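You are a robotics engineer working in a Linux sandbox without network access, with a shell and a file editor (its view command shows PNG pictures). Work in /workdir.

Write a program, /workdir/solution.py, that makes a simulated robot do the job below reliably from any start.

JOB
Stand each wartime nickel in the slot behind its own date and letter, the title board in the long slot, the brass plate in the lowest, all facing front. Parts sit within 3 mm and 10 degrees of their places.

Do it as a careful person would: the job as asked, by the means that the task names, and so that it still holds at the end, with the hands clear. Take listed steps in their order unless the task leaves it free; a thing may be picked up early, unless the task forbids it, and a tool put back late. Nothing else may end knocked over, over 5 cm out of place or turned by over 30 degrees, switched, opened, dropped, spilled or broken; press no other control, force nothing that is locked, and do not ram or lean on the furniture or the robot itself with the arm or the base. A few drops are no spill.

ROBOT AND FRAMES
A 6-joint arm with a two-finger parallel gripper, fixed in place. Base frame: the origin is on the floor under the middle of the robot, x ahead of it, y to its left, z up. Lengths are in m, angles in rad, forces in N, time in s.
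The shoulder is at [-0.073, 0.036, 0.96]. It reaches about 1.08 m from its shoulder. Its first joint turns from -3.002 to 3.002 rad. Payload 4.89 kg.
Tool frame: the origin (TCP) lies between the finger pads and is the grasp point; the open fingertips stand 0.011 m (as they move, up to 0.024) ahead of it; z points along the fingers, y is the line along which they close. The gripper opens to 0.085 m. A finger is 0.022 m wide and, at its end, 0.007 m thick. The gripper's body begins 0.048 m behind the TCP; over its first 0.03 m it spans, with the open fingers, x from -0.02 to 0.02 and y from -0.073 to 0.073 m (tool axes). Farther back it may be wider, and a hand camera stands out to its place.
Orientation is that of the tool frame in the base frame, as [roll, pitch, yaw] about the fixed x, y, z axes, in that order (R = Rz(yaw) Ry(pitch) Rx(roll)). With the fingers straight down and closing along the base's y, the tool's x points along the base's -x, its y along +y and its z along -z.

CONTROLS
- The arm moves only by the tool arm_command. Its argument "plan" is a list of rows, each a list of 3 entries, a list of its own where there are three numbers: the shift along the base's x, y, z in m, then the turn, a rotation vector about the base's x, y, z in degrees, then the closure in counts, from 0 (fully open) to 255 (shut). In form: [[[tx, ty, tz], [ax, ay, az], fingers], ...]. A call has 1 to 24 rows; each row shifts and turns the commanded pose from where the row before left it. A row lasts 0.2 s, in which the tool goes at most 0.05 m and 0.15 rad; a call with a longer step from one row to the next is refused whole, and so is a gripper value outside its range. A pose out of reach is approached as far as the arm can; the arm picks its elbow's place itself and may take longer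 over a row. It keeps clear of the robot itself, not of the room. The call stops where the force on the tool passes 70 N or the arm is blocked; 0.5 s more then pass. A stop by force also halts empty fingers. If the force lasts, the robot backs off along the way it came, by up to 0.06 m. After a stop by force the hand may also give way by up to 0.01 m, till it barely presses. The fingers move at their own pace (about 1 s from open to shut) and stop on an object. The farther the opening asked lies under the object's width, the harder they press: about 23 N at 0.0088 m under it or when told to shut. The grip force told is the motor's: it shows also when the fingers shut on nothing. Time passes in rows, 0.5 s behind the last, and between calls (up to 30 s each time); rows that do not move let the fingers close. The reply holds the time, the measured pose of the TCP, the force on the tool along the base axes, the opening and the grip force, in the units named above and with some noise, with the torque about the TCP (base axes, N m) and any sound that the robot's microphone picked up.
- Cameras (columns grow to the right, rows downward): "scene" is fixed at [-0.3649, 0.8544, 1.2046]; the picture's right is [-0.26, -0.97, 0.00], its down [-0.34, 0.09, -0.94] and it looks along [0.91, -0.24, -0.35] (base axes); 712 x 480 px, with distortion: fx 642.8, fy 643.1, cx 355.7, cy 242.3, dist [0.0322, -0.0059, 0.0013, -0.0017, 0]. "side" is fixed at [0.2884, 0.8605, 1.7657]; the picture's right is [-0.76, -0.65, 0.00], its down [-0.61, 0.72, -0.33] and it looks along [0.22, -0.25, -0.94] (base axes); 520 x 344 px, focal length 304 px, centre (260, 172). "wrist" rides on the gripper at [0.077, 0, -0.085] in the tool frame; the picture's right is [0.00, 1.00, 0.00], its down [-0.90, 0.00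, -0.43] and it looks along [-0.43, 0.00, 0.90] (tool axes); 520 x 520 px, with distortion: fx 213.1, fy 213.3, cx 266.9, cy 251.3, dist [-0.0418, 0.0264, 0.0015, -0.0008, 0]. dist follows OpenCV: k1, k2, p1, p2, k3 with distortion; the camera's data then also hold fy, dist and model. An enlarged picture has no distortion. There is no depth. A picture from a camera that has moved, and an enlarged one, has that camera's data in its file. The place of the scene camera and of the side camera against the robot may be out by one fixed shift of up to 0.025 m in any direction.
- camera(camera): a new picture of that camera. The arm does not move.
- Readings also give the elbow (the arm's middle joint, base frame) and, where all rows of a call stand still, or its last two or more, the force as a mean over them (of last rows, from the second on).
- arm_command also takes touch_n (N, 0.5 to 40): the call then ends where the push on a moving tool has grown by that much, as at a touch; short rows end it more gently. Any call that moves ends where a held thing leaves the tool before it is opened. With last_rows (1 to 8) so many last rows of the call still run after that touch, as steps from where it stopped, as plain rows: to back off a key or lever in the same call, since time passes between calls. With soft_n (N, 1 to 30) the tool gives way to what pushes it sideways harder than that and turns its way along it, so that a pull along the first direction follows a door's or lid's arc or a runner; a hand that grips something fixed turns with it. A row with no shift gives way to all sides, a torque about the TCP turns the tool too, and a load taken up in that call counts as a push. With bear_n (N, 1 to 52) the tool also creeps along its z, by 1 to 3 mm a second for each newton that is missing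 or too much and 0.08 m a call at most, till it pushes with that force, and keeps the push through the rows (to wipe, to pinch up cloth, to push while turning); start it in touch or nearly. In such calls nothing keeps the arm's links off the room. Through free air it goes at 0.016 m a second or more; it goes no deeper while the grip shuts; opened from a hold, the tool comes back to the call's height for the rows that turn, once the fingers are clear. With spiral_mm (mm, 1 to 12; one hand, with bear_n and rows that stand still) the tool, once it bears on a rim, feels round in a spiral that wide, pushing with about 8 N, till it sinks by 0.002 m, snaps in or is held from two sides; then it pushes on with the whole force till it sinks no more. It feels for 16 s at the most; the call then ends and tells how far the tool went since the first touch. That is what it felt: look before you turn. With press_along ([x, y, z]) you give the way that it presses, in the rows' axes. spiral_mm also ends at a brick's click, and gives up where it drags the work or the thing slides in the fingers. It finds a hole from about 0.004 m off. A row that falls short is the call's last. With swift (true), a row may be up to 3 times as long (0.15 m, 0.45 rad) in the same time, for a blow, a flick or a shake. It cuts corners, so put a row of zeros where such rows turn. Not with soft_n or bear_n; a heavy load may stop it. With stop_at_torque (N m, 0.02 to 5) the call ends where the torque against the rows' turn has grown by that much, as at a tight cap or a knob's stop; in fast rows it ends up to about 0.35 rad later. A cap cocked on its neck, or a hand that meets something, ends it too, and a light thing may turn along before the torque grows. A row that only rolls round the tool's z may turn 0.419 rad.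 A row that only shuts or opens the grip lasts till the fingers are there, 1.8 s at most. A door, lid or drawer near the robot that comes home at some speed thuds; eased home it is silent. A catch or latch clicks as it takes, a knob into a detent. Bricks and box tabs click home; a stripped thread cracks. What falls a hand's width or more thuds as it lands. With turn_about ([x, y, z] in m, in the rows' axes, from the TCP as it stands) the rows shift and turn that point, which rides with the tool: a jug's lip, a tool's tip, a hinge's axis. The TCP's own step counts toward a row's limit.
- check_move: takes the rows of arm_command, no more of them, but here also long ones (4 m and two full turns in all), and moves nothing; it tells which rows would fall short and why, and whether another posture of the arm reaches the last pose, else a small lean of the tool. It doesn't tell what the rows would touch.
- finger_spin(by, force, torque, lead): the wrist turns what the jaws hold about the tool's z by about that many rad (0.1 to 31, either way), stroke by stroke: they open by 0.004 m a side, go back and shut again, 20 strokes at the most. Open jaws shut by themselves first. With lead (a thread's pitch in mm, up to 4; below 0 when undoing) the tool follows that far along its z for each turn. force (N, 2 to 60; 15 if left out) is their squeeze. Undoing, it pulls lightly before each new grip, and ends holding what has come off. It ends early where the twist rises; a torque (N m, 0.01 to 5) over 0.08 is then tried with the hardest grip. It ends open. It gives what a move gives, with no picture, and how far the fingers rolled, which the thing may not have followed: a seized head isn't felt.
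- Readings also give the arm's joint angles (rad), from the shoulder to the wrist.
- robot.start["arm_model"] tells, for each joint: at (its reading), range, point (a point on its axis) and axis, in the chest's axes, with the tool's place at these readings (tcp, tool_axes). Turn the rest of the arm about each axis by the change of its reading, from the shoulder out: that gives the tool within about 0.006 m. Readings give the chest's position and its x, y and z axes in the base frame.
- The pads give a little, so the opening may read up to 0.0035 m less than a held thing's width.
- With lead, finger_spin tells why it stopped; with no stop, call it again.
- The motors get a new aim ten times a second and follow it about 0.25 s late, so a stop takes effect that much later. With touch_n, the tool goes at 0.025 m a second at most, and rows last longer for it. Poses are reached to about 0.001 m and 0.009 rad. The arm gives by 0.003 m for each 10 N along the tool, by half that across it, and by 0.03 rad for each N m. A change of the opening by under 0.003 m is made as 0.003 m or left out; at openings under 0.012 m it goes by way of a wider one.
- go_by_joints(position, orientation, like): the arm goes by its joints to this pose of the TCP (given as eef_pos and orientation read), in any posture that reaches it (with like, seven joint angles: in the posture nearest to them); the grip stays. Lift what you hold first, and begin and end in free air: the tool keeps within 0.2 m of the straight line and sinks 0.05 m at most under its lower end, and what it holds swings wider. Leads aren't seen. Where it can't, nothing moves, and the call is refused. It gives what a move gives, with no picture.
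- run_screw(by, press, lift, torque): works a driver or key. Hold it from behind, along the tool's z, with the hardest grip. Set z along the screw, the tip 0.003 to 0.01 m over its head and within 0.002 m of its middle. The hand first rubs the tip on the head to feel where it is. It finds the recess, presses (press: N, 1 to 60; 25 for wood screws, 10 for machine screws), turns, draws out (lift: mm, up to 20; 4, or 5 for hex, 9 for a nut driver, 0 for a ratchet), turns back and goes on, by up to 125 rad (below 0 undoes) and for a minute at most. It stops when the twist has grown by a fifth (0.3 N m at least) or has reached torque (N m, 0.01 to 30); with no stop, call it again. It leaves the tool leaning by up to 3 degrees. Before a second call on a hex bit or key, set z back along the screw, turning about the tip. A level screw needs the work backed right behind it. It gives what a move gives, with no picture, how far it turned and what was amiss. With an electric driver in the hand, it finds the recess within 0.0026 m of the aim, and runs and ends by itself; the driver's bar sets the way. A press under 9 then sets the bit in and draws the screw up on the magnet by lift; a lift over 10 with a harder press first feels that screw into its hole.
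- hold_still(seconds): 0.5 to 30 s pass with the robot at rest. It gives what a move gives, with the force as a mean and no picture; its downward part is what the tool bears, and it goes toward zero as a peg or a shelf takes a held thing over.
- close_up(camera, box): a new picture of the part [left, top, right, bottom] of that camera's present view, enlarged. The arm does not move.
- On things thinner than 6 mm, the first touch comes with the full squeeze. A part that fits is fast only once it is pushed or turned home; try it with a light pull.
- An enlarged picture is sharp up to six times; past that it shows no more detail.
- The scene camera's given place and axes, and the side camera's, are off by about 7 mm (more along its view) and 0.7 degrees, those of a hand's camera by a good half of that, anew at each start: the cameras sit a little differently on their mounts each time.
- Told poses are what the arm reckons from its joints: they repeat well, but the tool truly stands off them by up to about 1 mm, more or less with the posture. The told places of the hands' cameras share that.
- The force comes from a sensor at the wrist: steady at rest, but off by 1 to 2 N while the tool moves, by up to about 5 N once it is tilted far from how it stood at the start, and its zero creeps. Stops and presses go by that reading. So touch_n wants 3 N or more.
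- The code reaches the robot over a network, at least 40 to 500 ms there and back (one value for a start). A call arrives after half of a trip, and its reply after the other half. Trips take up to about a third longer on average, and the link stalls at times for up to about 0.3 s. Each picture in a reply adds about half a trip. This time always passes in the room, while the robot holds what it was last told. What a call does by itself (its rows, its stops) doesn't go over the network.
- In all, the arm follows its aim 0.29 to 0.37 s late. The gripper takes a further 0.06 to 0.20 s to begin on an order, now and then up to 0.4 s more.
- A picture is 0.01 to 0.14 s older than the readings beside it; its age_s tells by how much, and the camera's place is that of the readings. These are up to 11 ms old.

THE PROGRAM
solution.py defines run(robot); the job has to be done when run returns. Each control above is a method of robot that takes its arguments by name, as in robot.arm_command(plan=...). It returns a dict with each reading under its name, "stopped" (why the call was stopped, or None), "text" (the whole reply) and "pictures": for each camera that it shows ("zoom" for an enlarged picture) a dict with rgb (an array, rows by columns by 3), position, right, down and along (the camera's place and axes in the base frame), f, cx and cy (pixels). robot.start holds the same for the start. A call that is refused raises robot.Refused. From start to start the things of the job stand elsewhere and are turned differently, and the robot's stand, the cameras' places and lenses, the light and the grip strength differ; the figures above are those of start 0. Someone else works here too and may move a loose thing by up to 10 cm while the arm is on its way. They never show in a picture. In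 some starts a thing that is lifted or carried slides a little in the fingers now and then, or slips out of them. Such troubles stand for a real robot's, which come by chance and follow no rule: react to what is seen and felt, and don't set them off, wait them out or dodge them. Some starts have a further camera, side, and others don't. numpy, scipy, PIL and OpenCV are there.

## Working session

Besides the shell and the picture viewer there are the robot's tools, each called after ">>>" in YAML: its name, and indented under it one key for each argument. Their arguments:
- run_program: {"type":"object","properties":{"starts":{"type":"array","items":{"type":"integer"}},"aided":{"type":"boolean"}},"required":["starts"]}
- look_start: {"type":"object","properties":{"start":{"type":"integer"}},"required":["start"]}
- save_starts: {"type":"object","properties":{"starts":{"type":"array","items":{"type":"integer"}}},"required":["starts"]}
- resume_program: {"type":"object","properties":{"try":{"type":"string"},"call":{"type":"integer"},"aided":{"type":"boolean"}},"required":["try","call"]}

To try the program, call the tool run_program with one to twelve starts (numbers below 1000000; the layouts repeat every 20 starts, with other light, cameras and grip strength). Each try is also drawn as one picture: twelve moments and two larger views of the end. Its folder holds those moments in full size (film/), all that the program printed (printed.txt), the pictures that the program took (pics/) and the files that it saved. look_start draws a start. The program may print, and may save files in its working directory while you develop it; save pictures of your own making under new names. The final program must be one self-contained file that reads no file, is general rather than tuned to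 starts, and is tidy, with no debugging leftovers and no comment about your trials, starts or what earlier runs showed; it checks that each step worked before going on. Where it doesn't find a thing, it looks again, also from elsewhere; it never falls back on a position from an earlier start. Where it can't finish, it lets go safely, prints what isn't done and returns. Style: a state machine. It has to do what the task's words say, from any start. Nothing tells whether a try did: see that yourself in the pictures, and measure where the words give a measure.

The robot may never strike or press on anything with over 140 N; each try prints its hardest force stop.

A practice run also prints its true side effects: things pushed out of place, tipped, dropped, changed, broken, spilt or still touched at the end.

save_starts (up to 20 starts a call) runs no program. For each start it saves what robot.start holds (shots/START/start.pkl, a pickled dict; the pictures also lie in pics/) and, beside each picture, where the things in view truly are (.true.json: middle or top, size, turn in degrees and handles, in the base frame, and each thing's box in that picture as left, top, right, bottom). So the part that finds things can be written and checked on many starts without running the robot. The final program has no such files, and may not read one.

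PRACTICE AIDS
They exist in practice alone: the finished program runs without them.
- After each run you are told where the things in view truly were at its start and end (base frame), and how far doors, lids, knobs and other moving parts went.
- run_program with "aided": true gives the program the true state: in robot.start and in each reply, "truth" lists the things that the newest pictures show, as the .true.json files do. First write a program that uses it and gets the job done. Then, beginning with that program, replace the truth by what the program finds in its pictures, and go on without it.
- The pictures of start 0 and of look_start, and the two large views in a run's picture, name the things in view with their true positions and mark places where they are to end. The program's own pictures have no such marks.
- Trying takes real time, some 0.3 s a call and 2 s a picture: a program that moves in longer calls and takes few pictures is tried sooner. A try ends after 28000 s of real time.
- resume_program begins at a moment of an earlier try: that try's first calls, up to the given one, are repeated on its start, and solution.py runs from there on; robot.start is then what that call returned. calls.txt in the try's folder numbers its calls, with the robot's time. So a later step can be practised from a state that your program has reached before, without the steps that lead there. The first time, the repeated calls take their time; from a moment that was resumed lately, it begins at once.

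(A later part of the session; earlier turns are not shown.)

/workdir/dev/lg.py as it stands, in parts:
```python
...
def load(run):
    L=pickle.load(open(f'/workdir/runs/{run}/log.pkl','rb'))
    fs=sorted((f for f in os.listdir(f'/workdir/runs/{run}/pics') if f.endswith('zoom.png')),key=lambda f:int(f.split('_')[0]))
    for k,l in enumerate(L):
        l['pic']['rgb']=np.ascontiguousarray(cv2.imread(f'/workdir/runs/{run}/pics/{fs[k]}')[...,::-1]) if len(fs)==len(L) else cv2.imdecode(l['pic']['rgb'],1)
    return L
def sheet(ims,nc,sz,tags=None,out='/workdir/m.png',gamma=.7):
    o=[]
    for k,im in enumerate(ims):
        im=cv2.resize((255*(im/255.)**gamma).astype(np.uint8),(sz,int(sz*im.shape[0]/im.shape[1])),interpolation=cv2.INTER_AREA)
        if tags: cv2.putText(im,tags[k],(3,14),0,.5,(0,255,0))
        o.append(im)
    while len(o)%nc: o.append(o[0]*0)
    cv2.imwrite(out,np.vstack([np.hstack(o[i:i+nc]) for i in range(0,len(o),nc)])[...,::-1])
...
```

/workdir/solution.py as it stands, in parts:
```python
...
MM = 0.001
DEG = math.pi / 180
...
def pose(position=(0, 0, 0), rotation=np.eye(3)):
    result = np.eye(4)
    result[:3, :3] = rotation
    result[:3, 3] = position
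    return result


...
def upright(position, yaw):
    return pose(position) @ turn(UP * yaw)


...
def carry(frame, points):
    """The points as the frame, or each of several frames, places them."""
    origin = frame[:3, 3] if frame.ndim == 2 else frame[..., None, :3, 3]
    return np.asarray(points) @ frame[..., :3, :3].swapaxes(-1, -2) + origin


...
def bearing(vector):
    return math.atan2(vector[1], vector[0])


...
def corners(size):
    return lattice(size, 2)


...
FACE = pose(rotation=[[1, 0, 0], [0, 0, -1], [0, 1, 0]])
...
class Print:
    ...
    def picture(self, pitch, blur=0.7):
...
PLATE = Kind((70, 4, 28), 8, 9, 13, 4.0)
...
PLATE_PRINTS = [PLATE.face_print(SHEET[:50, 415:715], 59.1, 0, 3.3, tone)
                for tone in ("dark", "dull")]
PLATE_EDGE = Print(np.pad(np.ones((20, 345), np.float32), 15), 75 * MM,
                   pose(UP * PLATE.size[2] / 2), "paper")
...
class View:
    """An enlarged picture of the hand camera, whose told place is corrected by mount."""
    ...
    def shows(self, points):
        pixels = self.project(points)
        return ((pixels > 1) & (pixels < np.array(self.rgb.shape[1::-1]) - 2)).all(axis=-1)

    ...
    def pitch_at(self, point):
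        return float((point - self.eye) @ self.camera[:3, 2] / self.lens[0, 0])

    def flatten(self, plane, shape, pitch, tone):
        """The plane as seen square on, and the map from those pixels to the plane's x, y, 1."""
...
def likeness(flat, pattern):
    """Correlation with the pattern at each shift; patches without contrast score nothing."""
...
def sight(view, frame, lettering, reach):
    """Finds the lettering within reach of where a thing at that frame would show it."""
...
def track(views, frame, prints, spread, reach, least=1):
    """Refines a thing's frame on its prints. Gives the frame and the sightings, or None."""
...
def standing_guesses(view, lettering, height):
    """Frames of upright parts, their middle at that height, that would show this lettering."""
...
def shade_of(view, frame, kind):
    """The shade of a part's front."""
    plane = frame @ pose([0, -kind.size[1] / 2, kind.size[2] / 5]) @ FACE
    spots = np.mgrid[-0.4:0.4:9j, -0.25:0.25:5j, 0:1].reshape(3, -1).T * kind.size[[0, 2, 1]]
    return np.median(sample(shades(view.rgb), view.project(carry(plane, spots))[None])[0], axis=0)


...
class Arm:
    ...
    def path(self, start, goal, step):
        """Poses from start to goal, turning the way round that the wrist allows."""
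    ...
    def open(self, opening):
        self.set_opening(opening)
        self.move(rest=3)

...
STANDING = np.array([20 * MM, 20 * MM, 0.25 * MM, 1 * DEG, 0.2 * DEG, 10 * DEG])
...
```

```bash
cd /workdir && for s in 36 38 41 47; do echo "=== $s"; grep -n -i "plate\|survey" runs/016_start$s/dev.txt | cut -c1-200 | head -24; done; cat dev/pl.py; cat dev/lg.py; cat dev/b5.py
```

```text
=== 36
3:[14-24 t61 c9.3] survey  missing []
88:[349-353 t693 c0.2] sight_part brass plate 
90:[353-374 t747 c8.0] survey brass plate missing ['brass plate']
91:[374-374 t747 c0.0] choose brass plate brass plate
100:    noted brass plate placed=False seen0 at[780.9 380.3 801.2] up-0.27 err[570.3  23.9 167.1] yaw10.2 tilt22/0
101:[374-441 t891 c27.2] search brass plate 
102:[441-441 t891 c0.0] sight_part brass plate err[570.3  23.9 167.1] yaw10.2 tilt22/0
103:[441-449 t914 c0.1] take brass plate 
104:[449-449 t914 c0.0] sight_part brass plate err[570.3  23.9 167.1] yaw10.2 tilt22/0
111:    noted brass plate placed=False seen0 at[699.5 375.1 766.7] up-0.90 err[541.8  28.   29.4] yaw3.0 tilt64/0
112:[449-502 t1039 c22.0] search brass plate 
113:[502-502 t1039 c7.0] choose brass plate brass plate
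119:    noted brass plate placed=False seen0 at[646.6 311.3 794.4] up-0.41 err[ 540.3  -97.8 -131.6] yaw-3.6 tilt31/0
120:[502-548 t1156 c18.4] search brass plate 
121:[548-548 t1156 c0.0] sight_part brass plate err[ 540.3  -97.8 -131.6] yaw-3.6 tilt31/0
122:[548-559 t1180 c0.2] take brass plate 
123:[559-559 t1180 c0.0] sight_part brass plate err[ 540.3  -97.8 -131.6] yaw-3.6 tilt31/0
131:    noted brass plate placed=False seen0 at[990.6 325.9 784.8] up-0.98 err[ -99.6 -147.6 -769.8] yaw-81.6 tilt101/0
132:[559-623 t1330 c28.0] search brass plate 
133:[623-623 t1330 c0.0] sight_part brass plate err[ -99.6 -147.6 -769.8] yaw-81.6 tilt101/0
134:[623-638 t1377 c5.1] take brass plate 
135:[638-638 t1377 c0.0] sight_part brass plate err[ -99.6 -147.6 -769.8] yaw-81.6 tilt101/0
144:    noted brass plate placed=False seen0 at[1005.7  322.3  788. ] up-0.99 err[-197.   -82.8 -775.6] yaw-88.1 tilt96/0
145:[638-717 t1569 c33.8] search brass plate 
=== 38
3:[14-18 t44 c5.7] survey  missing []
114:[426-430 t819 c0.2] sight_part brass plate 
115:[430-443 t853 c4.7] survey brass plate missing []
116:[443-447 t858 c0.1] sight_part brass plate 
117:[447-460 t892 c5.0] survey brass plate missing []
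118:[460-464 t898 c0.1] sight_part brass plate 
119:[464-477 t932 c5.4] survey brass plate missing []
120:[477-481 t938 c0.2] sight_part brass plate 
122:[481-502 t990 c8.0] survey brass plate missing ['brass plate']
123:[502-502 t990 c0.0] choose brass plate brass plate
136:    noted brass plate placed=False seen0 at[525.  496.5 784.7] up-0.27 err[ 272.  -155.8   41.1] yaw7.5 tilt16/0
137:[502-605 t1241 c39.4] search brass plate 
138:[605-605 t1241 c0.0] sight_part brass plate err[ 272.  -155.8   41.1] yaw7.5 tilt16/0
139:[605-619 t1270 c0.2] take brass plate 
140:[619-619 t1270 c0.0] sight_part brass plate err[ 272.  -155.8   41.1] yaw7.5 tilt16/0
142:    noted brass plate placed=False seen0 at[522.6 499.  786.4] up-0.24 err[ 269.  -156.4   34.4] yaw7.3 tilt14/0
143:[619-630 t1296 c4.2] search brass plate 
144:[630-630 t1296 c0.0] sight_part brass plate err[ 269.  -156.4   34.4] yaw7.3 tilt14/0
145:[630-645 t1326 c0.2] take brass plate 
146:[645-645 t1326 c0.0] sight_part brass plate err[ 269.  -156.4   34.4] yaw7.3 tilt14/0
148:    noted brass plate placed=False seen0 at[523.2 495.7 785.5] up-0.18 err[ 273.5 -157.3   23.7] yaw6.7 tilt10/0
149:[645-657 t1357 c3.9] search brass plate 
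150:[657-657 t1357 c0.0] sight_part brass plate err[ 273.5 -157.3   23.7] yaw6.7 tilt10/0
151:[657-672 t1387 c0.1] take brass plate 
=== 41
3:[14-20 t57 c6.9] survey  missing []
94:[349-349 t765 c6.7] choose brass plate brass plate
99:    noted brass plate placed=False seen3 at[351.2 866.1 784.3] up-0.09 err[0.3 1.8 2.1] yaw0.5 tilt6/0
100:[349-382 t844 c14.8] search brass plate 
101:[382-382 t844 c0.0] sight_part brass plate err[0.3 1.8 2.1] yaw0.5 tilt6/0
102:[382-392 t873 c0.1] take brass plate E cost=0.0 z=[ 0.  0. -1.] tilt=6 spare=35 w=0.07
103:[393-395 t879 c0.3] sight_slot brass plate  err[-0.1  1.3  0.2] yaw0.1 tilt0/0 [541.9 604.9 760.2] -49.94
105:[395-401 t896 c0.1] insert brass plate 
106:    noted brass plate placed=True seen0 [ 0.1 -0.3 -1.3] [0.2 0.4 0.1] err[-0.7  2.3 -0.6] yaw0.3 tilt1/0
107:[404-408 t907 c0.9] verify brass plate 
108:[408-408 t907 c0.0] choose brass plate brass plate
121:    noted brass plate placed=True seen0 [ 0.5 -0.5 -0.7] [ 0.4  0.1 -0. ] err[-0.4  2.1 -0.1] yaw0.1 tilt0/0
122:[408-414 t917 c1.9] inspect brass plate leads [ 0.6 -0.7]
123:[414-414 t917 c0.0] choose brass plate brass plate
124:[414-415 t919 c0.0] finish brass plate 
=== 47
3:[14-24 t69 c9.9] survey  missing []
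96:[361-361 t774 c8.0] choose brass plate brass plate
99:    noted brass plate placed=False seen0 at[427.1 537.3 788.2] up-0.29 err[ 297.  -148.4   79.7] yaw5.0 tilt17/0
100:[361-380 t832 c7.2] search brass plate 
101:[380-380 t832 c0.0] sight_part brass plate err[ 297.  -148.4   79.7] yaw5.0 tilt17/0
102:[380-390 t858 c0.2] take brass plate 
103:[390-390 t858 c0.0] sight_part brass plate err[ 297.  -148.4   79.7] yaw5.0 tilt17/0
105:    noted brass plate placed=False seen0 at[426.9 538.6 789.4] up-0.24 err[ 299.9 -155.    42.2] yaw4.3 tilt14/0
106:[390-400 t881 c4.3] search brass plate 
107:[400-400 t881 c0.0] sight_part brass plate err[ 299.9 -155.    42.2] yaw4.3 tilt14/0
108:[400-410 t905 c0.1] take brass plate 
109:[410-410 t905 c0.0] sight_part brass plate err[ 299.9 -155.    42.2] yaw4.3 tilt14/0
111:    noted brass plate placed=False seen0 at[426.1 536.  774.1] up-0.33 err[ 299.3 -161.4   39.9] yaw4.8 tilt19/0
112:[410-420 t927 c4.1] search brass plate 
113:[420-420 t927 c7.2] choose brass plate brass plate
115:    noted brass plate placed=False seen0 at[427.7 538.8 788.4] up-0.19 err[ 301.5 -154.8   29.9] yaw3.8 tilt11/0
116:[420-431 t964 c3.5] search brass plate 
117:[431-431 t964 c0.0] sight_part brass plate err[ 301.5 -154.8   29.9] yaw3.8 tilt11/0
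118:[431-445 t995 c0.2] take brass plate 
119:[445-445 t995 c0.0] sight_part brass plate err[ 301.5 -154.8   29.9] yaw3.8 tilt11/0
121:    noted brass plate placed=False seen0 at[428.2 541.1 784.9] up-0.29 err[ 282.9 -171.9   69.5] yaw9.6 tilt17/0
122:[445-455 t1016 c4.0] search brass plate 
123:[455-455 t1016 c0.0] sight_part brass plate err[ 282.9 -171.9   69.5] yaw9.6 tilt17/0
124:[455-469 t1044 c0.1] take brass plate 
import sys; sys.path.insert(0,'/workdir'); sys.path.insert(0,'/workdir/dev')
from solution import *; import lg
np.set_printoptions(precision=2,suppress=True,linewidth=200)
rows=[];tags=[]
for run in sys.argv[2:]:
    L=lg.load(run); k=0
    for l in L:
        T=[t for t in l['truth'] if 'brass' in t['name']]
        if not T or not eval(sys.argv[1],dict(l)): continue
        F=upright(T[0]['centre'],T[0]['yaw']*DEG); v=View(l['pic'],l['mount']); P=F@pose([0,-.002,0])@FACE
        if v.facing(P)<.2 or not v.shows(carry(F,corners(PLATE.size))).all(): continue
        g=np.array([[.0003,0,-.0003*149.5],[0,-.0003,.0003*74.5],[0,0,1]])
        im=cv2.warpPerspective(v.rgb,v.matrix@P[:,[0,1,3]]@g,(300,150),flags=cv2.INTER_LINEAR|cv2.WARP_INVERSE_MAP)
        sc=[sight(v,F,p,.004) for p in PLATE_PRINTS+[PLATE_EDGE]]
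        rows.append(im.astype(np.uint8)); tags.append(f"{run[9:]} {l['n']} {l['state'][:7]} "+" ".join(f"{s.score:.2f}" if s else "-" for s in sc)); k+=1
        if k>=8: break
lg.sheet(rows,4,320,tags,gamma=.8)
import sys,pickle,cv2,os,numpy as np
def load(run):
    L=pickle.load(open(f'/workdir/runs/{run}/log.pkl','rb'))
    fs=sorted((f for f in os.listdir(f'/workdir/runs/{run}/pics') if f.endswith('zoom.png')),key=lambda f:int(f.split('_')[0]))
    for k,l in enumerate(L):
        l['pic']['rgb']=np.ascontiguousarray(cv2.imread(f'/workdir/runs/{run}/pics/{fs[k]}')[...,::-1]) if len(fs)==len(L) else cv2.imdecode(l['pic']['rgb'],1)
    return L
def sheet(ims,nc,sz,tags=None,out='/workdir/m.png',gamma=.7):
    o=[]
    for k,im in enumerate(ims):
        im=cv2.resize((255*(im/255.)**gamma).astype(np.uint8),(sz,int(sz*im.shape[0]/im.shape[1])),interpolation=cv2.INTER_AREA)
        if tags: cv2.putText(im,tags[k],(3,14),0,.5,(0,255,0))
        o.append(im)
    while len(o)%nc: o.append(o[0]*0)
    cv2.imwrite(out,np.vstack([np.hstack(o[i:i+nc]) for i in range(0,len(o),nc)])[...,::-1])
if __name__=='__main__':
    L=load(sys.argv[1]); sel=[l for l in L if eval(sys.argv[2],dict(l))]
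    sheet([l['pic']['rgb'] for l in sel],int(sys.argv[3]),int(sys.argv[4]),[f"{l['n']} {l['state']} {l['part']}" for l in sel]); print(len(sel),sel[0]['pic']['rgb'].shape,[round(l['pic']['f']) for l in sel])
# replay the searches and verifications of logged runs with the present code
import sys,time; sys.path[:0]=['/workdir','/workdir/dev']
from lg import *
import solution as S
from solution import *
np.set_printoptions(precision=1,suppress=True,linewidth=200)
def room_of(l):
    r=Room(l['table']); r.stand=l['stand']
    for p in r.parts:
        for k,v in l['parts'][p.name].items(): setattr(p,k,v)
    for p in r.parts[:11]:
        i=np.argmin(np.linalg.norm(LABELS+LABEL_TO_SLOT-p.mouth,axis=1)); r.labels[i]=label_print(i,p.name)
    return r
def near(ls,F,p):
    T=[t for l in ls for t in l['truth'] or [] if ('holder' if p.kind is HOLDER else p.name) in t['name']]
    if not T: return ''
    t=min(T,key=lambda t:np.linalg.norm(t['centre']-F[:3,3]))
    return f"err{(F[:3,3]-t['centre'])@F[:3,:3]*1000} yaw{(bearing(F[:,0])/DEG-t['yaw']+180)%360-180:.0f} tilt{math.degrees(math.acos(min(1,F[2,2]))):.0f}/{t['tilt']}"
fo=S.fit_outline
def fo2(ev,kind,g):
    F,sc=fo(ev,kind,g); print(f"   [outline {sc:.2f} tint {np.array([e.tint(F,Wireframe(kind)) for e in ev])}]",end=' '); return F,sc
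S.fit_outline=fo2
if __name__=='__main__':
  for run in sys.argv[2:]:
    L=load(run); i=0
    while i<len(L):
        l=L[i]; j=i+1
        while j<len(L) and (L[j]['state'],L[j]['part'])==(l['state'],l['part']) and L[j]['n']-L[j-1]['n']<=4 and j-i<4: j+=1
        ls=L[i:j]; i=j
        if not eval(sys.argv[1],dict(l)): continue
        r=room_of(l); p=r.named[l['part']]; V=[View(m['pic'],m['mount']) for m in ls]
        if l['state']=='verify':
            np0=r.note_part; out=[]
            def npart(p,F,v): q=np0(p,F,v); d=inverse(r.seat_of(q))@F; out.append(f"placed={q.placed} seen{len(v)} {d[:3,3]*1000} {turn_between(np.eye(4),d)/DEG} {near(ls,F,p)}"); return q
            r.note_part=npart
            for k in range(len(V)):
                r.note_stand(V[k],False)
                if r.note_slotted(V[:k+1],p): break
            print(run[2:],l['n'],'verify',p.name,k+1,*out)
        if l['state']=='sight_part':
            ok=r.note_resting(V[0],p); print(run[2:],l['n'],'sight',p.name,ok and near(ls,p.pose,p))
        if l['state']=='search' and len(V)==4:
            spot=np.mean([v.on_level(v.eye+np.linalg.inv(v.matrix[:,:3])@[260,260,1],.785) for v in V],0)
            f=r.by_lettering(V,p) or r.by_outline(V,p,spot); print(run[2:],l['n'],'search',p.name,f and (len(f[1]),near(ls,f[0],p)))
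```

```bash
cd /workdir && cat > dev/q1.py <<'E'
import sys; sys.path[:0]=['/workdir','/workdir/dev']
from solution import *; import lg
np.set_printoptions(precision=1,suppress=True,linewidth=200)
for run in sys.argv[1:]:
    L=lg.load(run); T0=None
    for l in L:
        T=[t for t in l['truth'] if 'brass' in t['name']]
        if T and T0 is None: T0=T[0]; print(run,'truth',np.array(T0['centre'])*1000,T0['yaw'],T0['tilt'])
    prev=None
    for l in L:
        p=l['parts']['brass plate']; r=p['pose']
        key=None if r is None else tuple((r[:3,3]*1000).round())
        if key!=prev: print('  ',l['n'],l['state'],key, None if r is None else round(bearing(r[:,0])/DEG,1)); prev=key
        if l['n']>480: break
E
python3 dev/q1.py 016_start36 016_start38 016_start41 016_start47; sed -n 90,94p runs/016_start41/dev.txt | cut -c1-200
```

```text
016_start36 truth [354. 794. 782.] -52.0 0
   22 survey (np.float64(877.0), np.float64(426.0), np.float64(782.0)) -49.1
   355 survey None None
016_start38 truth [445. 803. 782.] -52.0 0
   20 sight_part (np.float64(903.0), np.float64(474.0), np.float64(782.0)) -48.7
   432 survey None None
   445 sight_part (np.float64(773.0), np.float64(333.0), np.float64(782.0)) -47.7
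   449 survey None None
   462 sight_part (np.float64(773.0), np.float64(333.0), np.float64(782.0)) -48.1
   466 survey None None
   479 sight_part (np.float64(773.0), np.float64(334.0), np.float64(782.0)) -49.2
016_start41 truth [350. 865. 782.] -33.0 0
   22 sight_part (np.float64(553.0), np.float64(641.0), np.float64(782.0)) -50.5
   351 search None None
   406 verify (np.float64(475.0), np.float64(548.0), np.float64(780.0)) -49.9
   408 verify (np.float64(475.0), np.float64(548.0), np.float64(781.0)) -49.9
   412 inspect (np.float64(475.0), np.float64(549.0), np.float64(781.0)) -49.9
   414 inspect (np.float64(475.0), np.float64(548.0), np.float64(781.0)) -49.8
016_start47 truth [310. 859. 782.] -46.0 0
   24 survey (np.float64(555.0), np.float64(573.0), np.float64(782.0)) -42.0
   363 search None None
    push 12N gap -0.8 at[ 0.5 -0.8 -0.8] rot[-0.7  0.1  0.2] [-0.9, -0.1, 11.8] [0.04, 0.02, 0.04]
[333-344 t757 c0.1] feel_about title board 
    noted title board placed=True seen3 [ 0.4 -0.5 -0.2] [0.1 0.  0.1] err[-0.3  0.9 -0.4] yaw0.1 tilt0/0
[347-349 t765 c0.3] verify title board 
[349-349 t765 c6.7] choose brass plate brass plate
```

```bash
cd /workdir && cat > dev/q2.py <<'E'
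import sys; sys.path[:0]=['/workdir','/workdir/dev']
from solution import *; import lg, glob, os
np.set_printoptions(precision=2,suppress=True,linewidth=200)
rows=[];tags=[]
def rect(v,F):
    P=F@pose([0,-.002,0])@FACE
    g=np.array([[.0003,0,-.0003*149.5],[0,-.0003,.0003*74.5],[0,0,1]])
    return cv2.warpPerspective(v.rgb,v.matrix@P[:,[0,1,3]]@g,(300,150),flags=cv2.INTER_LINEAR|cv2.WARP_INVERSE_MAP).astype(np.uint8)
for run in sys.argv[1:]:
    L=lg.load(run); T0=[t for l in L for t in l['truth'] if 'brass' in t['name']][0]
    S=[l for l in L if l['state']=='survey' and l['n']<40]
    for l in S:
        v=View(l['pic'],l['mount'])
        for g in standing_guesses(v,PLATE_PRINTS[0],l['table']+.008+.014):
            f=track([v],g,PLATE_PRINTS,STANDING,6*MM)
            if f:
                e=np.linalg.norm(f[0][:3,3]-T0['centre']); rows.append(rect(v,f[0])); tags.append(f"{run[9:]} {l['n']} e{e*1000:.0f} "+" ".join(f"{s.lettering.tone[:2]}{s.score:.2f}" for s in f[1]))
lg.sheet(rows,5,300,tags,gamma=.8)
E
OMP_NUM_THREADS=1 python3 dev/q2.py $(cd runs; ls -d 016_*); ls runs | tr '\n' ' '
```

```text
002_start1 003_start0 004_start15 005_start15 006_start15 007_start15 008_start0 009_start0 010_start1 010_start2 010_start3 010_start4 010_start5 010_start7 011_start11 011_start12 011_start16 011_start2 011_start8 011_start9 012_start0 012_start4 012_start5 012_start6 013_start6 014_start10 014_start11 014_start13 014_start14 014_start15 014_start3 015_start1 015_start12 015_start2 015_start7 015_start8 015_start9 016_start36 016_start37 016_start38 016_start39 016_start40 016_start41 016_start42 016_start43 016_start44 016_start45 016_start46 016_start47 
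```

View /workdir/m.png

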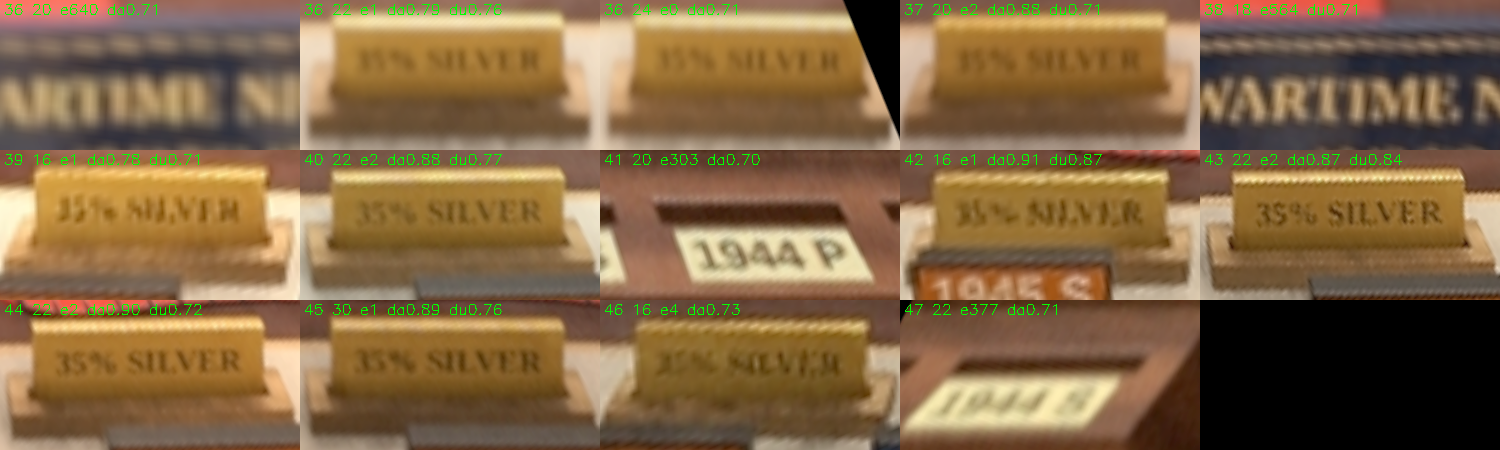

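```bash
cd /workdir && cat > dev/mkplate.py <<'E'
import sys; sys.path[:0]=['/workdir','/workdir/dev']
from solution import *; import lg, os, pickle
D=[]
for run in sorted(os.listdir('runs')):
    if run[:3] not in ('010','012','013','014','015','016') or not os.path.exists(f'runs/{run}/log.pkl'): continue
    try: L=lg.load(run)
    except Exception as e: print(run,e); continue
    if not L or 'truth' not in L[0] or L[0]['truth'] is None or 'parts' not in L[0]: print(run,'skip'); continue
    TT=[t for l in L for t in l['truth'] or [] if 'brass' in t['name']]
    if not TT: continue
    T0=TT[0]; n=0
    for l in L:
        if l['state']=='survey' and l['n']<60 or l['state']=='sight_part' and l['part']=='brass plate':
            T=[t for t in l['truth'] if 'brass' in t['name']]
            D.append(dict(run=run,l=l,T=T[0] if T else T0)); n+=1
    print(run,n,end='; ')
pickle.dump(D,open('/tmp/plate.pkl','wb'))
E
OMP_NUM_THREADS=1 python3 dev/mkplate.py
```

```text
010_start1 skip
010_start3 skip
010_start4 skip
010_start5 skip
010_start7 skip
012_start0 3; 012_start4 5; 012_start5 10; 012_start6 5; 014_start10 3; 014_start11 5; 014_start13 3; 014_start14 3; 014_start15 3; 014_start3 5; 015_start1 3; 015_start12 3; 015_start2 3; 015_start7 8; 015_start8 4; 015_start9 5; 016_start36 7; 016_start37 4; 016_start38 10; 016_start39 3; 016_start40 5; 016_start41 3; 016_start42 3; 016_start43 5; 016_start44 5; 016_start45 8; 016_start46 3; 016_start47 5; 
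```

```bash
cd /workdir && cat > dev/q3.py <<'E'
import sys; sys.path[:0]=['/workdir','/workdir/dev']
from solution import *; import lg, pickle
np.set_printoptions(precision=2,suppress=True,linewidth=200)
D=pickle.load(open('/tmp/plate.pkl','rb'))
def feats(view,frame,lettering,reach=.005):
    plane = frame @ lettering.place
    facing = view.facing(plane)
    if facing < 0.2 or not view.shows(carry(frame,corners(PLATE.size))).all(): return None
    native = view.pitch_at(plane[:3, 3]); pitch = max(0.3 * MM, 0.8 * native)
    pattern = lettering.picture(pitch, max(0.7, 0.6 * native / math.sqrt(facing) / pitch))
    margin = int(reach / pitch) + 3
    flat, grid = view.flatten(plane, np.array(pattern.shape) + 2 * margin, pitch, lettering.tone)
    _, s0, _, shift = cv2.minMaxLoc(likeness(flat, pattern))
    warp = np.array([[1, 0, shift[0]], [0, 1, shift[1]]], np.float32)
    try: score, warp = cv2.findTransformECC(pattern, flat, warp, cv2.MOTION_AFFINE,(3, 30, 1e-4), None, 3)
    except cv2.error: return (s0,0,0,0,native*1000)
    patch=cv2.warpAffine(flat,warp,pattern.shape[::-1],flags=cv2.INTER_LINEAR|cv2.WARP_INVERSE_MAP)
    def hp(a):
        a=cv2.GaussianBlur(a,(3,3),0); a=a-cv2.GaussianBlur(a,(0,0),sigmaX=3*MM/pitch,sigmaY=1e-3); return a/np.linalg.norm(a)
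    return s0,score,float((hp(patch)*hp(pattern)).sum()),float(np.abs(warp[:,:2]-np.eye(2)).max()),native*1000
for d in D:
    l,T=d['l'],d['T']; v=View(l['pic'],l['mount']); F=upright(T['centre'],T['yaw']*DEG)
    f=[feats(v,F,p) for p in PLATE_PRINTS]
    if f[0]:
        e=sight(v,F,PLATE_EDGE,.005)
        print('T',d['run'][1:],l['n'],l['state'][:5],np.array(f[0]),np.array(f[1][:4]),'edge',e and round(e.score,2),shade_of(v,F,PLATE))
    if l['state']=='survey':
      for g in standing_guesses(v,PLATE_PRINTS[0],l['table']+.022):
        if np.linalg.norm(g[:3,3]-T['centre'])<.015: print('   guess ok'); continue
        f=[feats(v,g,p,.006) for p in PLATE_PRINTS]
        if f[0] and max(x[1]*(x[3]<.45) for x in f)>.6:
            e=sight(v,g,PLATE_EDGE,.005); print('F',d['run'][1:],l['n'],np.array(f[0]),np.array(f[1][:4]),'edge',e and round(e.score,2),shade_of(v,g,PLATE))
E
OMP_NUM_THREADS=1 timeout 560 python3 dev/q3.py > /tmp/q3.txt; grep -v '^F' /tmp/q3.txt | cut -c1-150 | awk '/guess ok/{printf " G"; next}{printf "\n%s",$0}'; echo; grep -c '^F' /tmp/q3.txt
```

```text
T 12_start0 16 surve [0.8  0.81 0.89 0.1  1.44] [0.69 0.34 0.05 1.15] edge 0.91 [0.35 0.96 4.44] G
T 12_start0 331 sight [0.72 0.94 0.98 0.04 0.27] [0.78 0.92 0.94 0.04] edge 0.91 [0.41 0.99 4.19]
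T 12_start4 16 surve [0.71 0.66 0.82 0.07 1.42] [0.65 0.7  0.73 0.23] edge None [0.38 0.93 4.41] G
T 12_start4 22 surve [0.85 0.91 0.97 0.07 0.98] [0.82 0.85 0.9  0.04] edge 0.95 [0.39 0.97 4.23] G
T 12_start4 431 sight [0.84 0.9  0.97 0.03 0.25] [0.88 0.93 0.95 0.02] edge 0.95 [0.44 0.96 4.34]
T 12_start5 16 surve [0.83 0.89 0.95 0.03 1.27] [0.77 0.75 0.85 0.09] edge 0.94 [0.39 1.02 4.18] G
T 12_start5 20 surve [0.79 0.84 0.92 0.03 1.24] [0.72 0.71 0.85 0.28] edge None [0.4  1.   4.18] G
T 12_start5 705 sight [0.51 0.88 0.91 0.34 0.26] [0.59 0.83 0.88 0.31] edge 0.88 [0.43 0.92 4.13]
T 12_start5 707 sight [0.39 0.72 0.86 0.38 0.26] [0.52 0.82 0.84 0.31] edge None [0.29 0.77 4.96]
T 12_start5 711 sight [0.61 0.91 0.95 0.28 0.25] [0.69 0.89 0.92 0.27] edge 0.86 [0.44 1.06 3.93]
T 12_start5 713 sight [0.5  0.84 0.94 0.31 0.22] [0.62 0.84 0.91 0.28] edge None [0.46 0.9  4.  ]
T 12_start5 726 sight [0.6  0.89 0.95 0.28 0.26] [0.68 0.87 0.91 0.28] edge 0.86 [0.43 1.04 3.97]
T 12_start5 728 sight [0.51 0.83 0.94 0.31 0.23] [0.62 0.83 0.91 0.28] edge None [0.46 0.92 4.01]
T 12_start6 16 surve [0.63 0.5  0.75 0.06 1.42] [0.56 0.   0.   0.  ] edge 0.88 [0.39 1.01 4.45]
T 12_start6 22 surve [0.8  0.84 0.96 0.08 1.  ] [0.71 0.67 0.85 0.03] edge 0.97 [0.4  1.02 4.23] G
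T 12_start6 454 sight [0.73 0.89 0.97 0.03 0.23] [0.79 0.92 0.96 0.03] edge 0.97 [0.43 0.99 4.36]
T 14_start10 16 surve [0.75 0.75 0.88 0.04 1.29] [0.75 0.62 0.62 0.21] edge 0.92 [0.37 0.96 4.36] G
T 14_start10 378 sight [0.78 0.89 0.97 0.03 0.25] [0.83 0.91 0.96 0.04] edge 0.92 [0.43 0.97 4.21]
T 14_start11 16 surve [0.67 0.65 0.78 0.13 1.36] [0.54 0.58 0.64 0.27] edge 0.91 [0.39 0.99 4.21] G
T 14_start11 22 surve [0.8  0.86 0.9  0.26 0.98] [0.71 0.74 0.78 0.04] edge 0.97 [0.39 0.97 4.31] G
T 14_start11 362 sight [0.82 0.84 0.94 0.03 0.24] [0.83 0.88 0.93 0.03] edge 0.92 [0.44 1.01 4.24]
T 14_start13 16 surve [0.79 0.84 0.94 0.07 1.08] [0.67 0.65 0.76 0.22] edge None [0.41 1.08 4.25] G
T 14_start13 401 sight [0.85 0.92 0.97 0.03 0.24] [0.88 0.93 0.95 0.03] edge 0.95 [0.46 1.11 4.2 ]
T 14_start14 16 surve [0.77 0.71 0.86 0.06 1.25] [0.62 0.73 0.72 0.12] edge 0.9 [0.42 1.01 4.3 ] G
T 14_start14 455 sight [0.72 0.91 0.97 0.26 0.23] [0.78 0.95 0.96 0.3 ] edge 0.85 [0.44 1.02 4.59]
T 14_start15 16 surve [0.83 0.89 0.94 0.07 1.14] [0.71 0.72 0.77 0.15] edge None [0.41 0.97 4.46] G
T 14_start15 333 sight [0.87 0.93 0.97 0.03 0.27] [0.85 0.9  0.93 0.03] edge None [0.43 0.98 4.48]
T 14_start3 16 surve [0.67 0.71 0.9  0.18 1.38] [ 0.54  0.09 -0.19  0.43] edge 0.89 [0.41 1.01 4.33] G
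T 14_start3 22 surve [0.86 0.9  0.96 0.1  1.  ] [0.74 0.76 0.82 0.33] edge 0.97 [0.4  1.   4.38] G
T 14_start3 382 sight [0.86 0.9  0.94 0.03 0.25] [0.85 0.9  0.92 0.03] edge 0.91 [0.46 1.01 4.31]
T 15_start1 16 surve [0.75 0.71 0.81 0.08 1.35] [0.62 0.63 0.75 0.18] edge 0.95 [0.38 0.94 4.38] G
T 15_start1 329 sight [0.83 0.87 0.97 0.05 0.25] [0.84 0.89 0.94 0.03] edge 0.87 [0.43 0.97 4.28]
T 15_start12 16 surve [0.81 0.85 0.93 0.14 1.38] [0.74 0.69 0.77 0.14] edge 0.9 [0.36 0.93 4.64] G
T 15_start12 975 sight [0.8  0.88 0.97 0.03 0.25] [0.85 0.92 0.95 0.03] edge 0.86 [0.42 0.94 4.4 ]
T 15_start2 16 surve [0.83 0.86 0.9  0.09 1.49] [0.75 0.82 0.81 0.1 ] edge 0.93 [0.39 1.01 4.43] G
T 15_start2 524 sight [0.88 0.91 0.97 0.03 0.27] [0.86 0.89 0.94 0.03] edge 0.9 [0.43 1.05 4.23]
T 15_start7 16 surve [0.7  0.62 0.77 0.19 1.29] [0.57 0.61 0.72 0.23] edge 0.89 [0.43 1.07 4.24] G
T 15_start7 20 surve [0.72 0.68 0.82 0.11 1.24] [0.6  0.74 0.74 0.16] edge 0.93 [0.44 1.08 4.25] G
T 15_start7 31 surve [0.88 0.93 0.96 0.11 0.99] [0.79 0.85 0.84 0.06] edge 0.96 [0.43 1.04 4.31] G
T 15_start7 444 sight [0.86 0.93 0.96 0.03 0.26] [0.85 0.92 0.92 0.03] edge 0.95 [0.49 1.1  4.32]
T 15_start8 16 surve [0.75 0.78 0.88 0.37 1.3 ] [0.58 0.65 0.73 0.23] edge None [0.39 0.99 4.37] G
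T 15_start8 20 surve [0.78 0.8  0.88 0.3  1.14] [0.63 0.6  0.79 0.33] edge None [0.4  1.01 4.18] G
T 15_start8 387 sight [0.86 0.89 0.96 0.04 0.26] [0.84 0.88 0.92 0.03] edge 0.91 [0.43 1.02 4.08]
T 15_start9 16 surve [0.73 0.71 0.82 0.33 1.21] [0.54 0.36 0.53 0.16] edge 0.89 [0.41 1.06 4.19]
T 15_start9 22 surve [0.85 0.91 0.96 0.08 0.96] [0.75 0.76 0.83 0.04] edge 0.94 [0.41 1.02 4.28] G
T 15_start9 501 sight [0.91 0.93 0.97 0.03 0.27] [0.88 0.91 0.93 0.03] edge 0.91 [0.44 1.07 4.24]
T 16_start36 16 surve [0.64 0.55 0.52 0.36 1.2 ] [0.54 0.58 0.74 0.49] edge None [0.38 0.94 4.38] G
T 16_start36 22 surve [0.8  0.79 0.88 0.05 1.01] [0.7  0.73 0.76 0.06] edge 0.92 [0.37 0.93 4.48] G G
T 16_start37 16 surve [0.63 0.57 0.72 0.19 1.44] [0.55 0.58 0.68 0.22] edge 0.8 [0.41 0.98 4.56]
T 16_start37 20 surve [0.81 0.81 0.91 0.07 1.07] [0.67 0.71 0.74 0.16] edge None [0.43 1.   4.29] G
T 16_start37 326 sight [0.86 0.91 0.95 0.03 0.27] [0.86 0.91 0.92 0.03] edge 0.93 [0.47 1.   4.46]
T 16_start38 16 surve [0.76 0.69 0.87 0.1  1.27] [0.62 0.66 0.72 0.14] edge 0.93 [0.39 0.96 4.26] G
T 16_start39 16 surve [0.73 0.78 0.89 0.23 1.36] [0.67 0.72 0.77 0.16] edge 0.89 [0.38 1.01 4.58] G
T 16_start39 322 sight [0.86 0.93 0.98 0.03 0.25] [0.86 0.92 0.95 0.03] edge 0.9 [0.46 1.07 4.43]
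T 16_start40 16 surve [0.68 0.72 0.87 0.22 1.49] [0.64 0.76 0.78 0.22] edge 0.9 [0.31 0.95 4.49] G
T 16_start40 22 surve [0.82 0.88 0.96 0.07 0.99] [0.73 0.76 0.84 0.03] edge 0.98 [0.34 0.99 4.38] G
T 16_start40 331 sight [0.86 0.91 0.96 0.03 0.24] [0.88 0.93 0.94 0.03] edge 0.97 [0.42 1.06 4.27]
T 16_start41 16 surve [0.69 0.72 0.83 0.23 1.36] [0.54 0.65 0.75 0.43] edge 0.96 [0.38 0.94 4.25] G
T 16_start41 20 surve [0.65 0.65 0.83 0.57 1.38] [0.52 0.59 0.72 0.16] edge 0.93 [0.39 0.95 4.27] G
T 16_start42 16 surve [0.87 0.9  0.95 0.05 1.42] [0.8  0.87 0.87 0.04] edge 0.93 [0.35 0.96 4.38] G
T 16_start42 323 sight [0.85 0.91 0.98 0.03 0.25] [0.86 0.91 0.95 0.03] edge 0.93 [0.4  0.99 4.25]
T 16_start43 16 surve [0.7  0.58 0.86 0.06 1.43] [0.64 0.   0.   0.  ] edge 0.89 [0.37 0.99 4.37] G
T 16_start43 22 surve [0.82 0.87 0.96 0.06 1.  ] [0.79 0.84 0.9  0.05] edge 0.97 [0.38 1.01 4.3 ] G
T 16_start43 351 sight [0.86 0.91 0.95 0.02 0.25] [0.89 0.92 0.95 0.02] edge 0.96 [0.44 1.04 4.04]
T 16_start44 16 surve [0.67 0.49 0.61 0.25 1.41] [0.6 0.  0.  0. ] edge None [0.43 1.   4.47] G
T 16_start44 22 surve [0.9  0.91 0.96 0.07 0.98] [0.76 0.73 0.83 0.02] edge 0.95 [0.43 1.02 4.36] G
T 16_start44 379 sight [0.87 0.91 0.96 0.03 0.28] [0.85 0.9  0.93 0.03] edge 0.9 [0.48 1.04 4.45]
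T 16_start45 16 surve [0.71 0.54 0.54 0.32 1.28] [0.56 0.   0.   0.  ] edge 0.92 [0.4  1.01 4.22] G
T 16_start45 20 surve [0.67 0.   0.   0.   1.24] [0.53 0.   0.   0.  ] edge 0.89 [0.4  1.06 4.02] G
T 16_start45 30 surve [0.87 0.93 0.96 0.06 0.99] [0.77 0.81 0.86 0.01] edge 0.96 [0.4  1.   4.19] G
T 16_start45 352 sight [0.85 0.9  0.96 0.03 0.26] [0.85 0.9  0.93 0.03] edge 0.93 [0.45 1.03 4.1 ]
T 16_start46 16 surve [0.69 0.73 0.89 0.31 1.42] [0.59 0.54 0.76 0.39] edge 0.92 [0.34 1.02 4.14] G
T 16_start46 485 sight [0.75 0.87 0.97 0.03 0.23] [0.8  0.89 0.96 0.03] edge 0.94 [0.38 0.99 4.09]
T 16_start47 16 surve [0.54 0.   0.   0.   1.29] [0.44 0.   0.   0.  ] edge None [0.37 0.99 4.34]
T 16_start47 20 surve [0.59 0.63 0.71 0.2  1.23] [0.46 0.56 0.72 0.42] edge None [0.38 1.03 4.1 ]
33/workdir/dev/q3.py:19: RuntimeWarning: invalid value encountered in divide
  a=cv2.GaussianBlur(a,(3,3),0); a=a-cv2.GaussianBlur(a,(0,0),sigmaX=3*MM/pitch,sigmaY=1e-3); return a/np.linalg.norm(a)
```

```bash
cd /workdir && grep '^F' /tmp/q3.txt | cut -c1-150
```

```text
F 12_start4 16 [0.57 0.66 0.37 0.14 1.09] [0.51 0.59 0.03 0.1 ] edge None [0.41 0.36 4.18]
F 14_start3 18 [0.6  0.64 0.39 0.03 1.58] [0.57 0.62 0.34 0.15] edge None [0.2  0.1  4.28]
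F 15_start7 20 [0.59 0.66 0.27 0.3  1.12] [0.58 0.65 0.29 0.19] edge None [0.52 0.44 4.46]
F 15_start7 20 [0.57 0.7  0.46 0.6  1.03] [0.58 0.71 0.46 0.4 ] edge None [0.46 0.45 4.47]
F 15_start7 22 [0.55 0.62 0.32 0.44 0.97] [0.39 0.   0.   0.  ] edge None [0.38 0.54 4.47]
F 15_start7 22 [0.6  0.66 0.14 0.28 1.44] [0.61 0.65 0.21 0.28] edge None [0.21 0.09 4.28]
F 16_start36 20 [0.56 0.68 0.46 0.36 1.1 ] [0.46 0.66 0.39 0.48] edge None [0.33 0.23 4.8 ]
F 16_start36 20 [0.65 0.7  0.25 0.21 1.63] [0.64 0.69 0.28 0.08] edge None [0.17 0.03 4.42]
F 16_start36 20 [0.62 0.67 0.18 0.2  1.62] [0.63 0.67 0.22 0.06] edge None [0.18 0.08 4.46]
F 16_start36 20 [0.56 0.66 0.37 0.52 1.35] [0.63 0.73 0.49 0.38] edge None [0.4  0.29 4.8 ]
F 16_start37 18 [0.61 0.66 0.1  0.19 1.39] [ 0.63  0.66 -0.    0.32] edge 0.79 [0.19 0.07 4.33]
F 16_start38 18 [0.59 0.69 0.09 0.27 1.44] [0.64 0.71 0.17 0.31] edge None [0.17 0.01 4.14]
F 16_start39 18 [0.57 0.64 0.42 0.13 1.26] [0.41 0.   0.   0.  ] edge None [0.15 0.03 3.87]
F 16_start41 20 [0.63 0.7  0.46 0.3  1.05] [0.58 0.67 0.38 0.23] edge None [0.46 0.32 4.43]
F 16_start41 20 [0.63 0.7  0.48 0.18 1.13] [0.59 0.67 0.39 0.14] edge None [0.43 0.28 4.52]
F 16_start41 20 [0.59 0.7  0.43 0.17 0.98] [0.45 0.64 0.29 0.37] edge None [0.36 0.26 4.49]
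F 16_start41 20 [0.59 0.68 0.2  0.45 1.27] [0.6  0.69 0.39 0.21] edge None [0.4  0.3  4.52]
F 16_start41 20 [0.54 0.66 0.4  0.43 1.18] [0.33 0.   0.   0.  ] edge None [0.6  0.58 3.72]
F 16_start41 20 [0.54 0.63 0.19 0.2  1.21] [0.34 0.   0.   0.  ] edge None [0.6  0.59 3.73]
F 16_start41 20 [0.58 0.64 0.35 0.37 1.36] [0.59 0.61 0.17 0.83] edge None [0.43 0.31 4.51]
F 16_start41 20 [0.56 0.67 0.3  0.44 1.15] [0.42 0.   0.   0.  ] edge None [0.61 0.58 3.71]
F 16_start41 20 [0.55 0.69 0.4  0.35 0.9 ] [0.51 0.69 0.36 0.55] edge None [0.45 0.32 4.33]
F 16_start44 16 [0.57 0.64 0.22 0.04 1.08] [0.52 0.52 0.07 3.82] edge None [0.45 0.44 4.24]
F 16_start45 20 [0.51 0.61 0.17 0.87 1.09] [0.48 0.63 0.36 0.14] edge None [0.43 0.33 4.45]
F 16_start47 18 [0.52 0.64 0.37 0.17 0.64] [0.35 0.   0.   0.  ] edge None [0.33 0.52 4.52]
F 16_start47 20 [0.59 0.69 0.43 0.57 1.03] [0.57 0.69 0.44 0.43] edge None [0.4  0.41 4.42]
F 16_start47 20 [ 0.59  0.66 -0.1   0.39  1.12] [0.56 0.62 0.21 0.65] edge None [0.49 0.41 4.37]
F 16_start47 22 [0.54 0.61 0.26 0.3  0.83] [0.42 0.6  0.37 0.39] edge None [0.24 0.35 4.66]
F 16_start47 22 [0.63 0.67 0.33 0.32 1.56] [0.64 0.66 0.29 0.68] edge None [0.18 0.05 4.22]
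F 16_start47 22 [0.6  0.67 0.23 0.19 1.54] [0.61 0.66 0.22 0.59] edge None [0.18 0.09 4.24]
F 16_start47 22 [0.57 0.71 0.48 0.42 1.15] [0.51 0.74 0.46 0.49] edge None [0.4  0.32 4.35]
F 16_start47 22 [0.58 0.69 0.27 0.22 1.17] [0.58 0.68 0.34 0.46] edge None [0.29 0.24 4.14]
F 16_start47 22 [0.59 0.6  0.34 0.07 1.48] [0.58 0.6  0.28 0.35] edge None [0.16 0.18 4.07]
```

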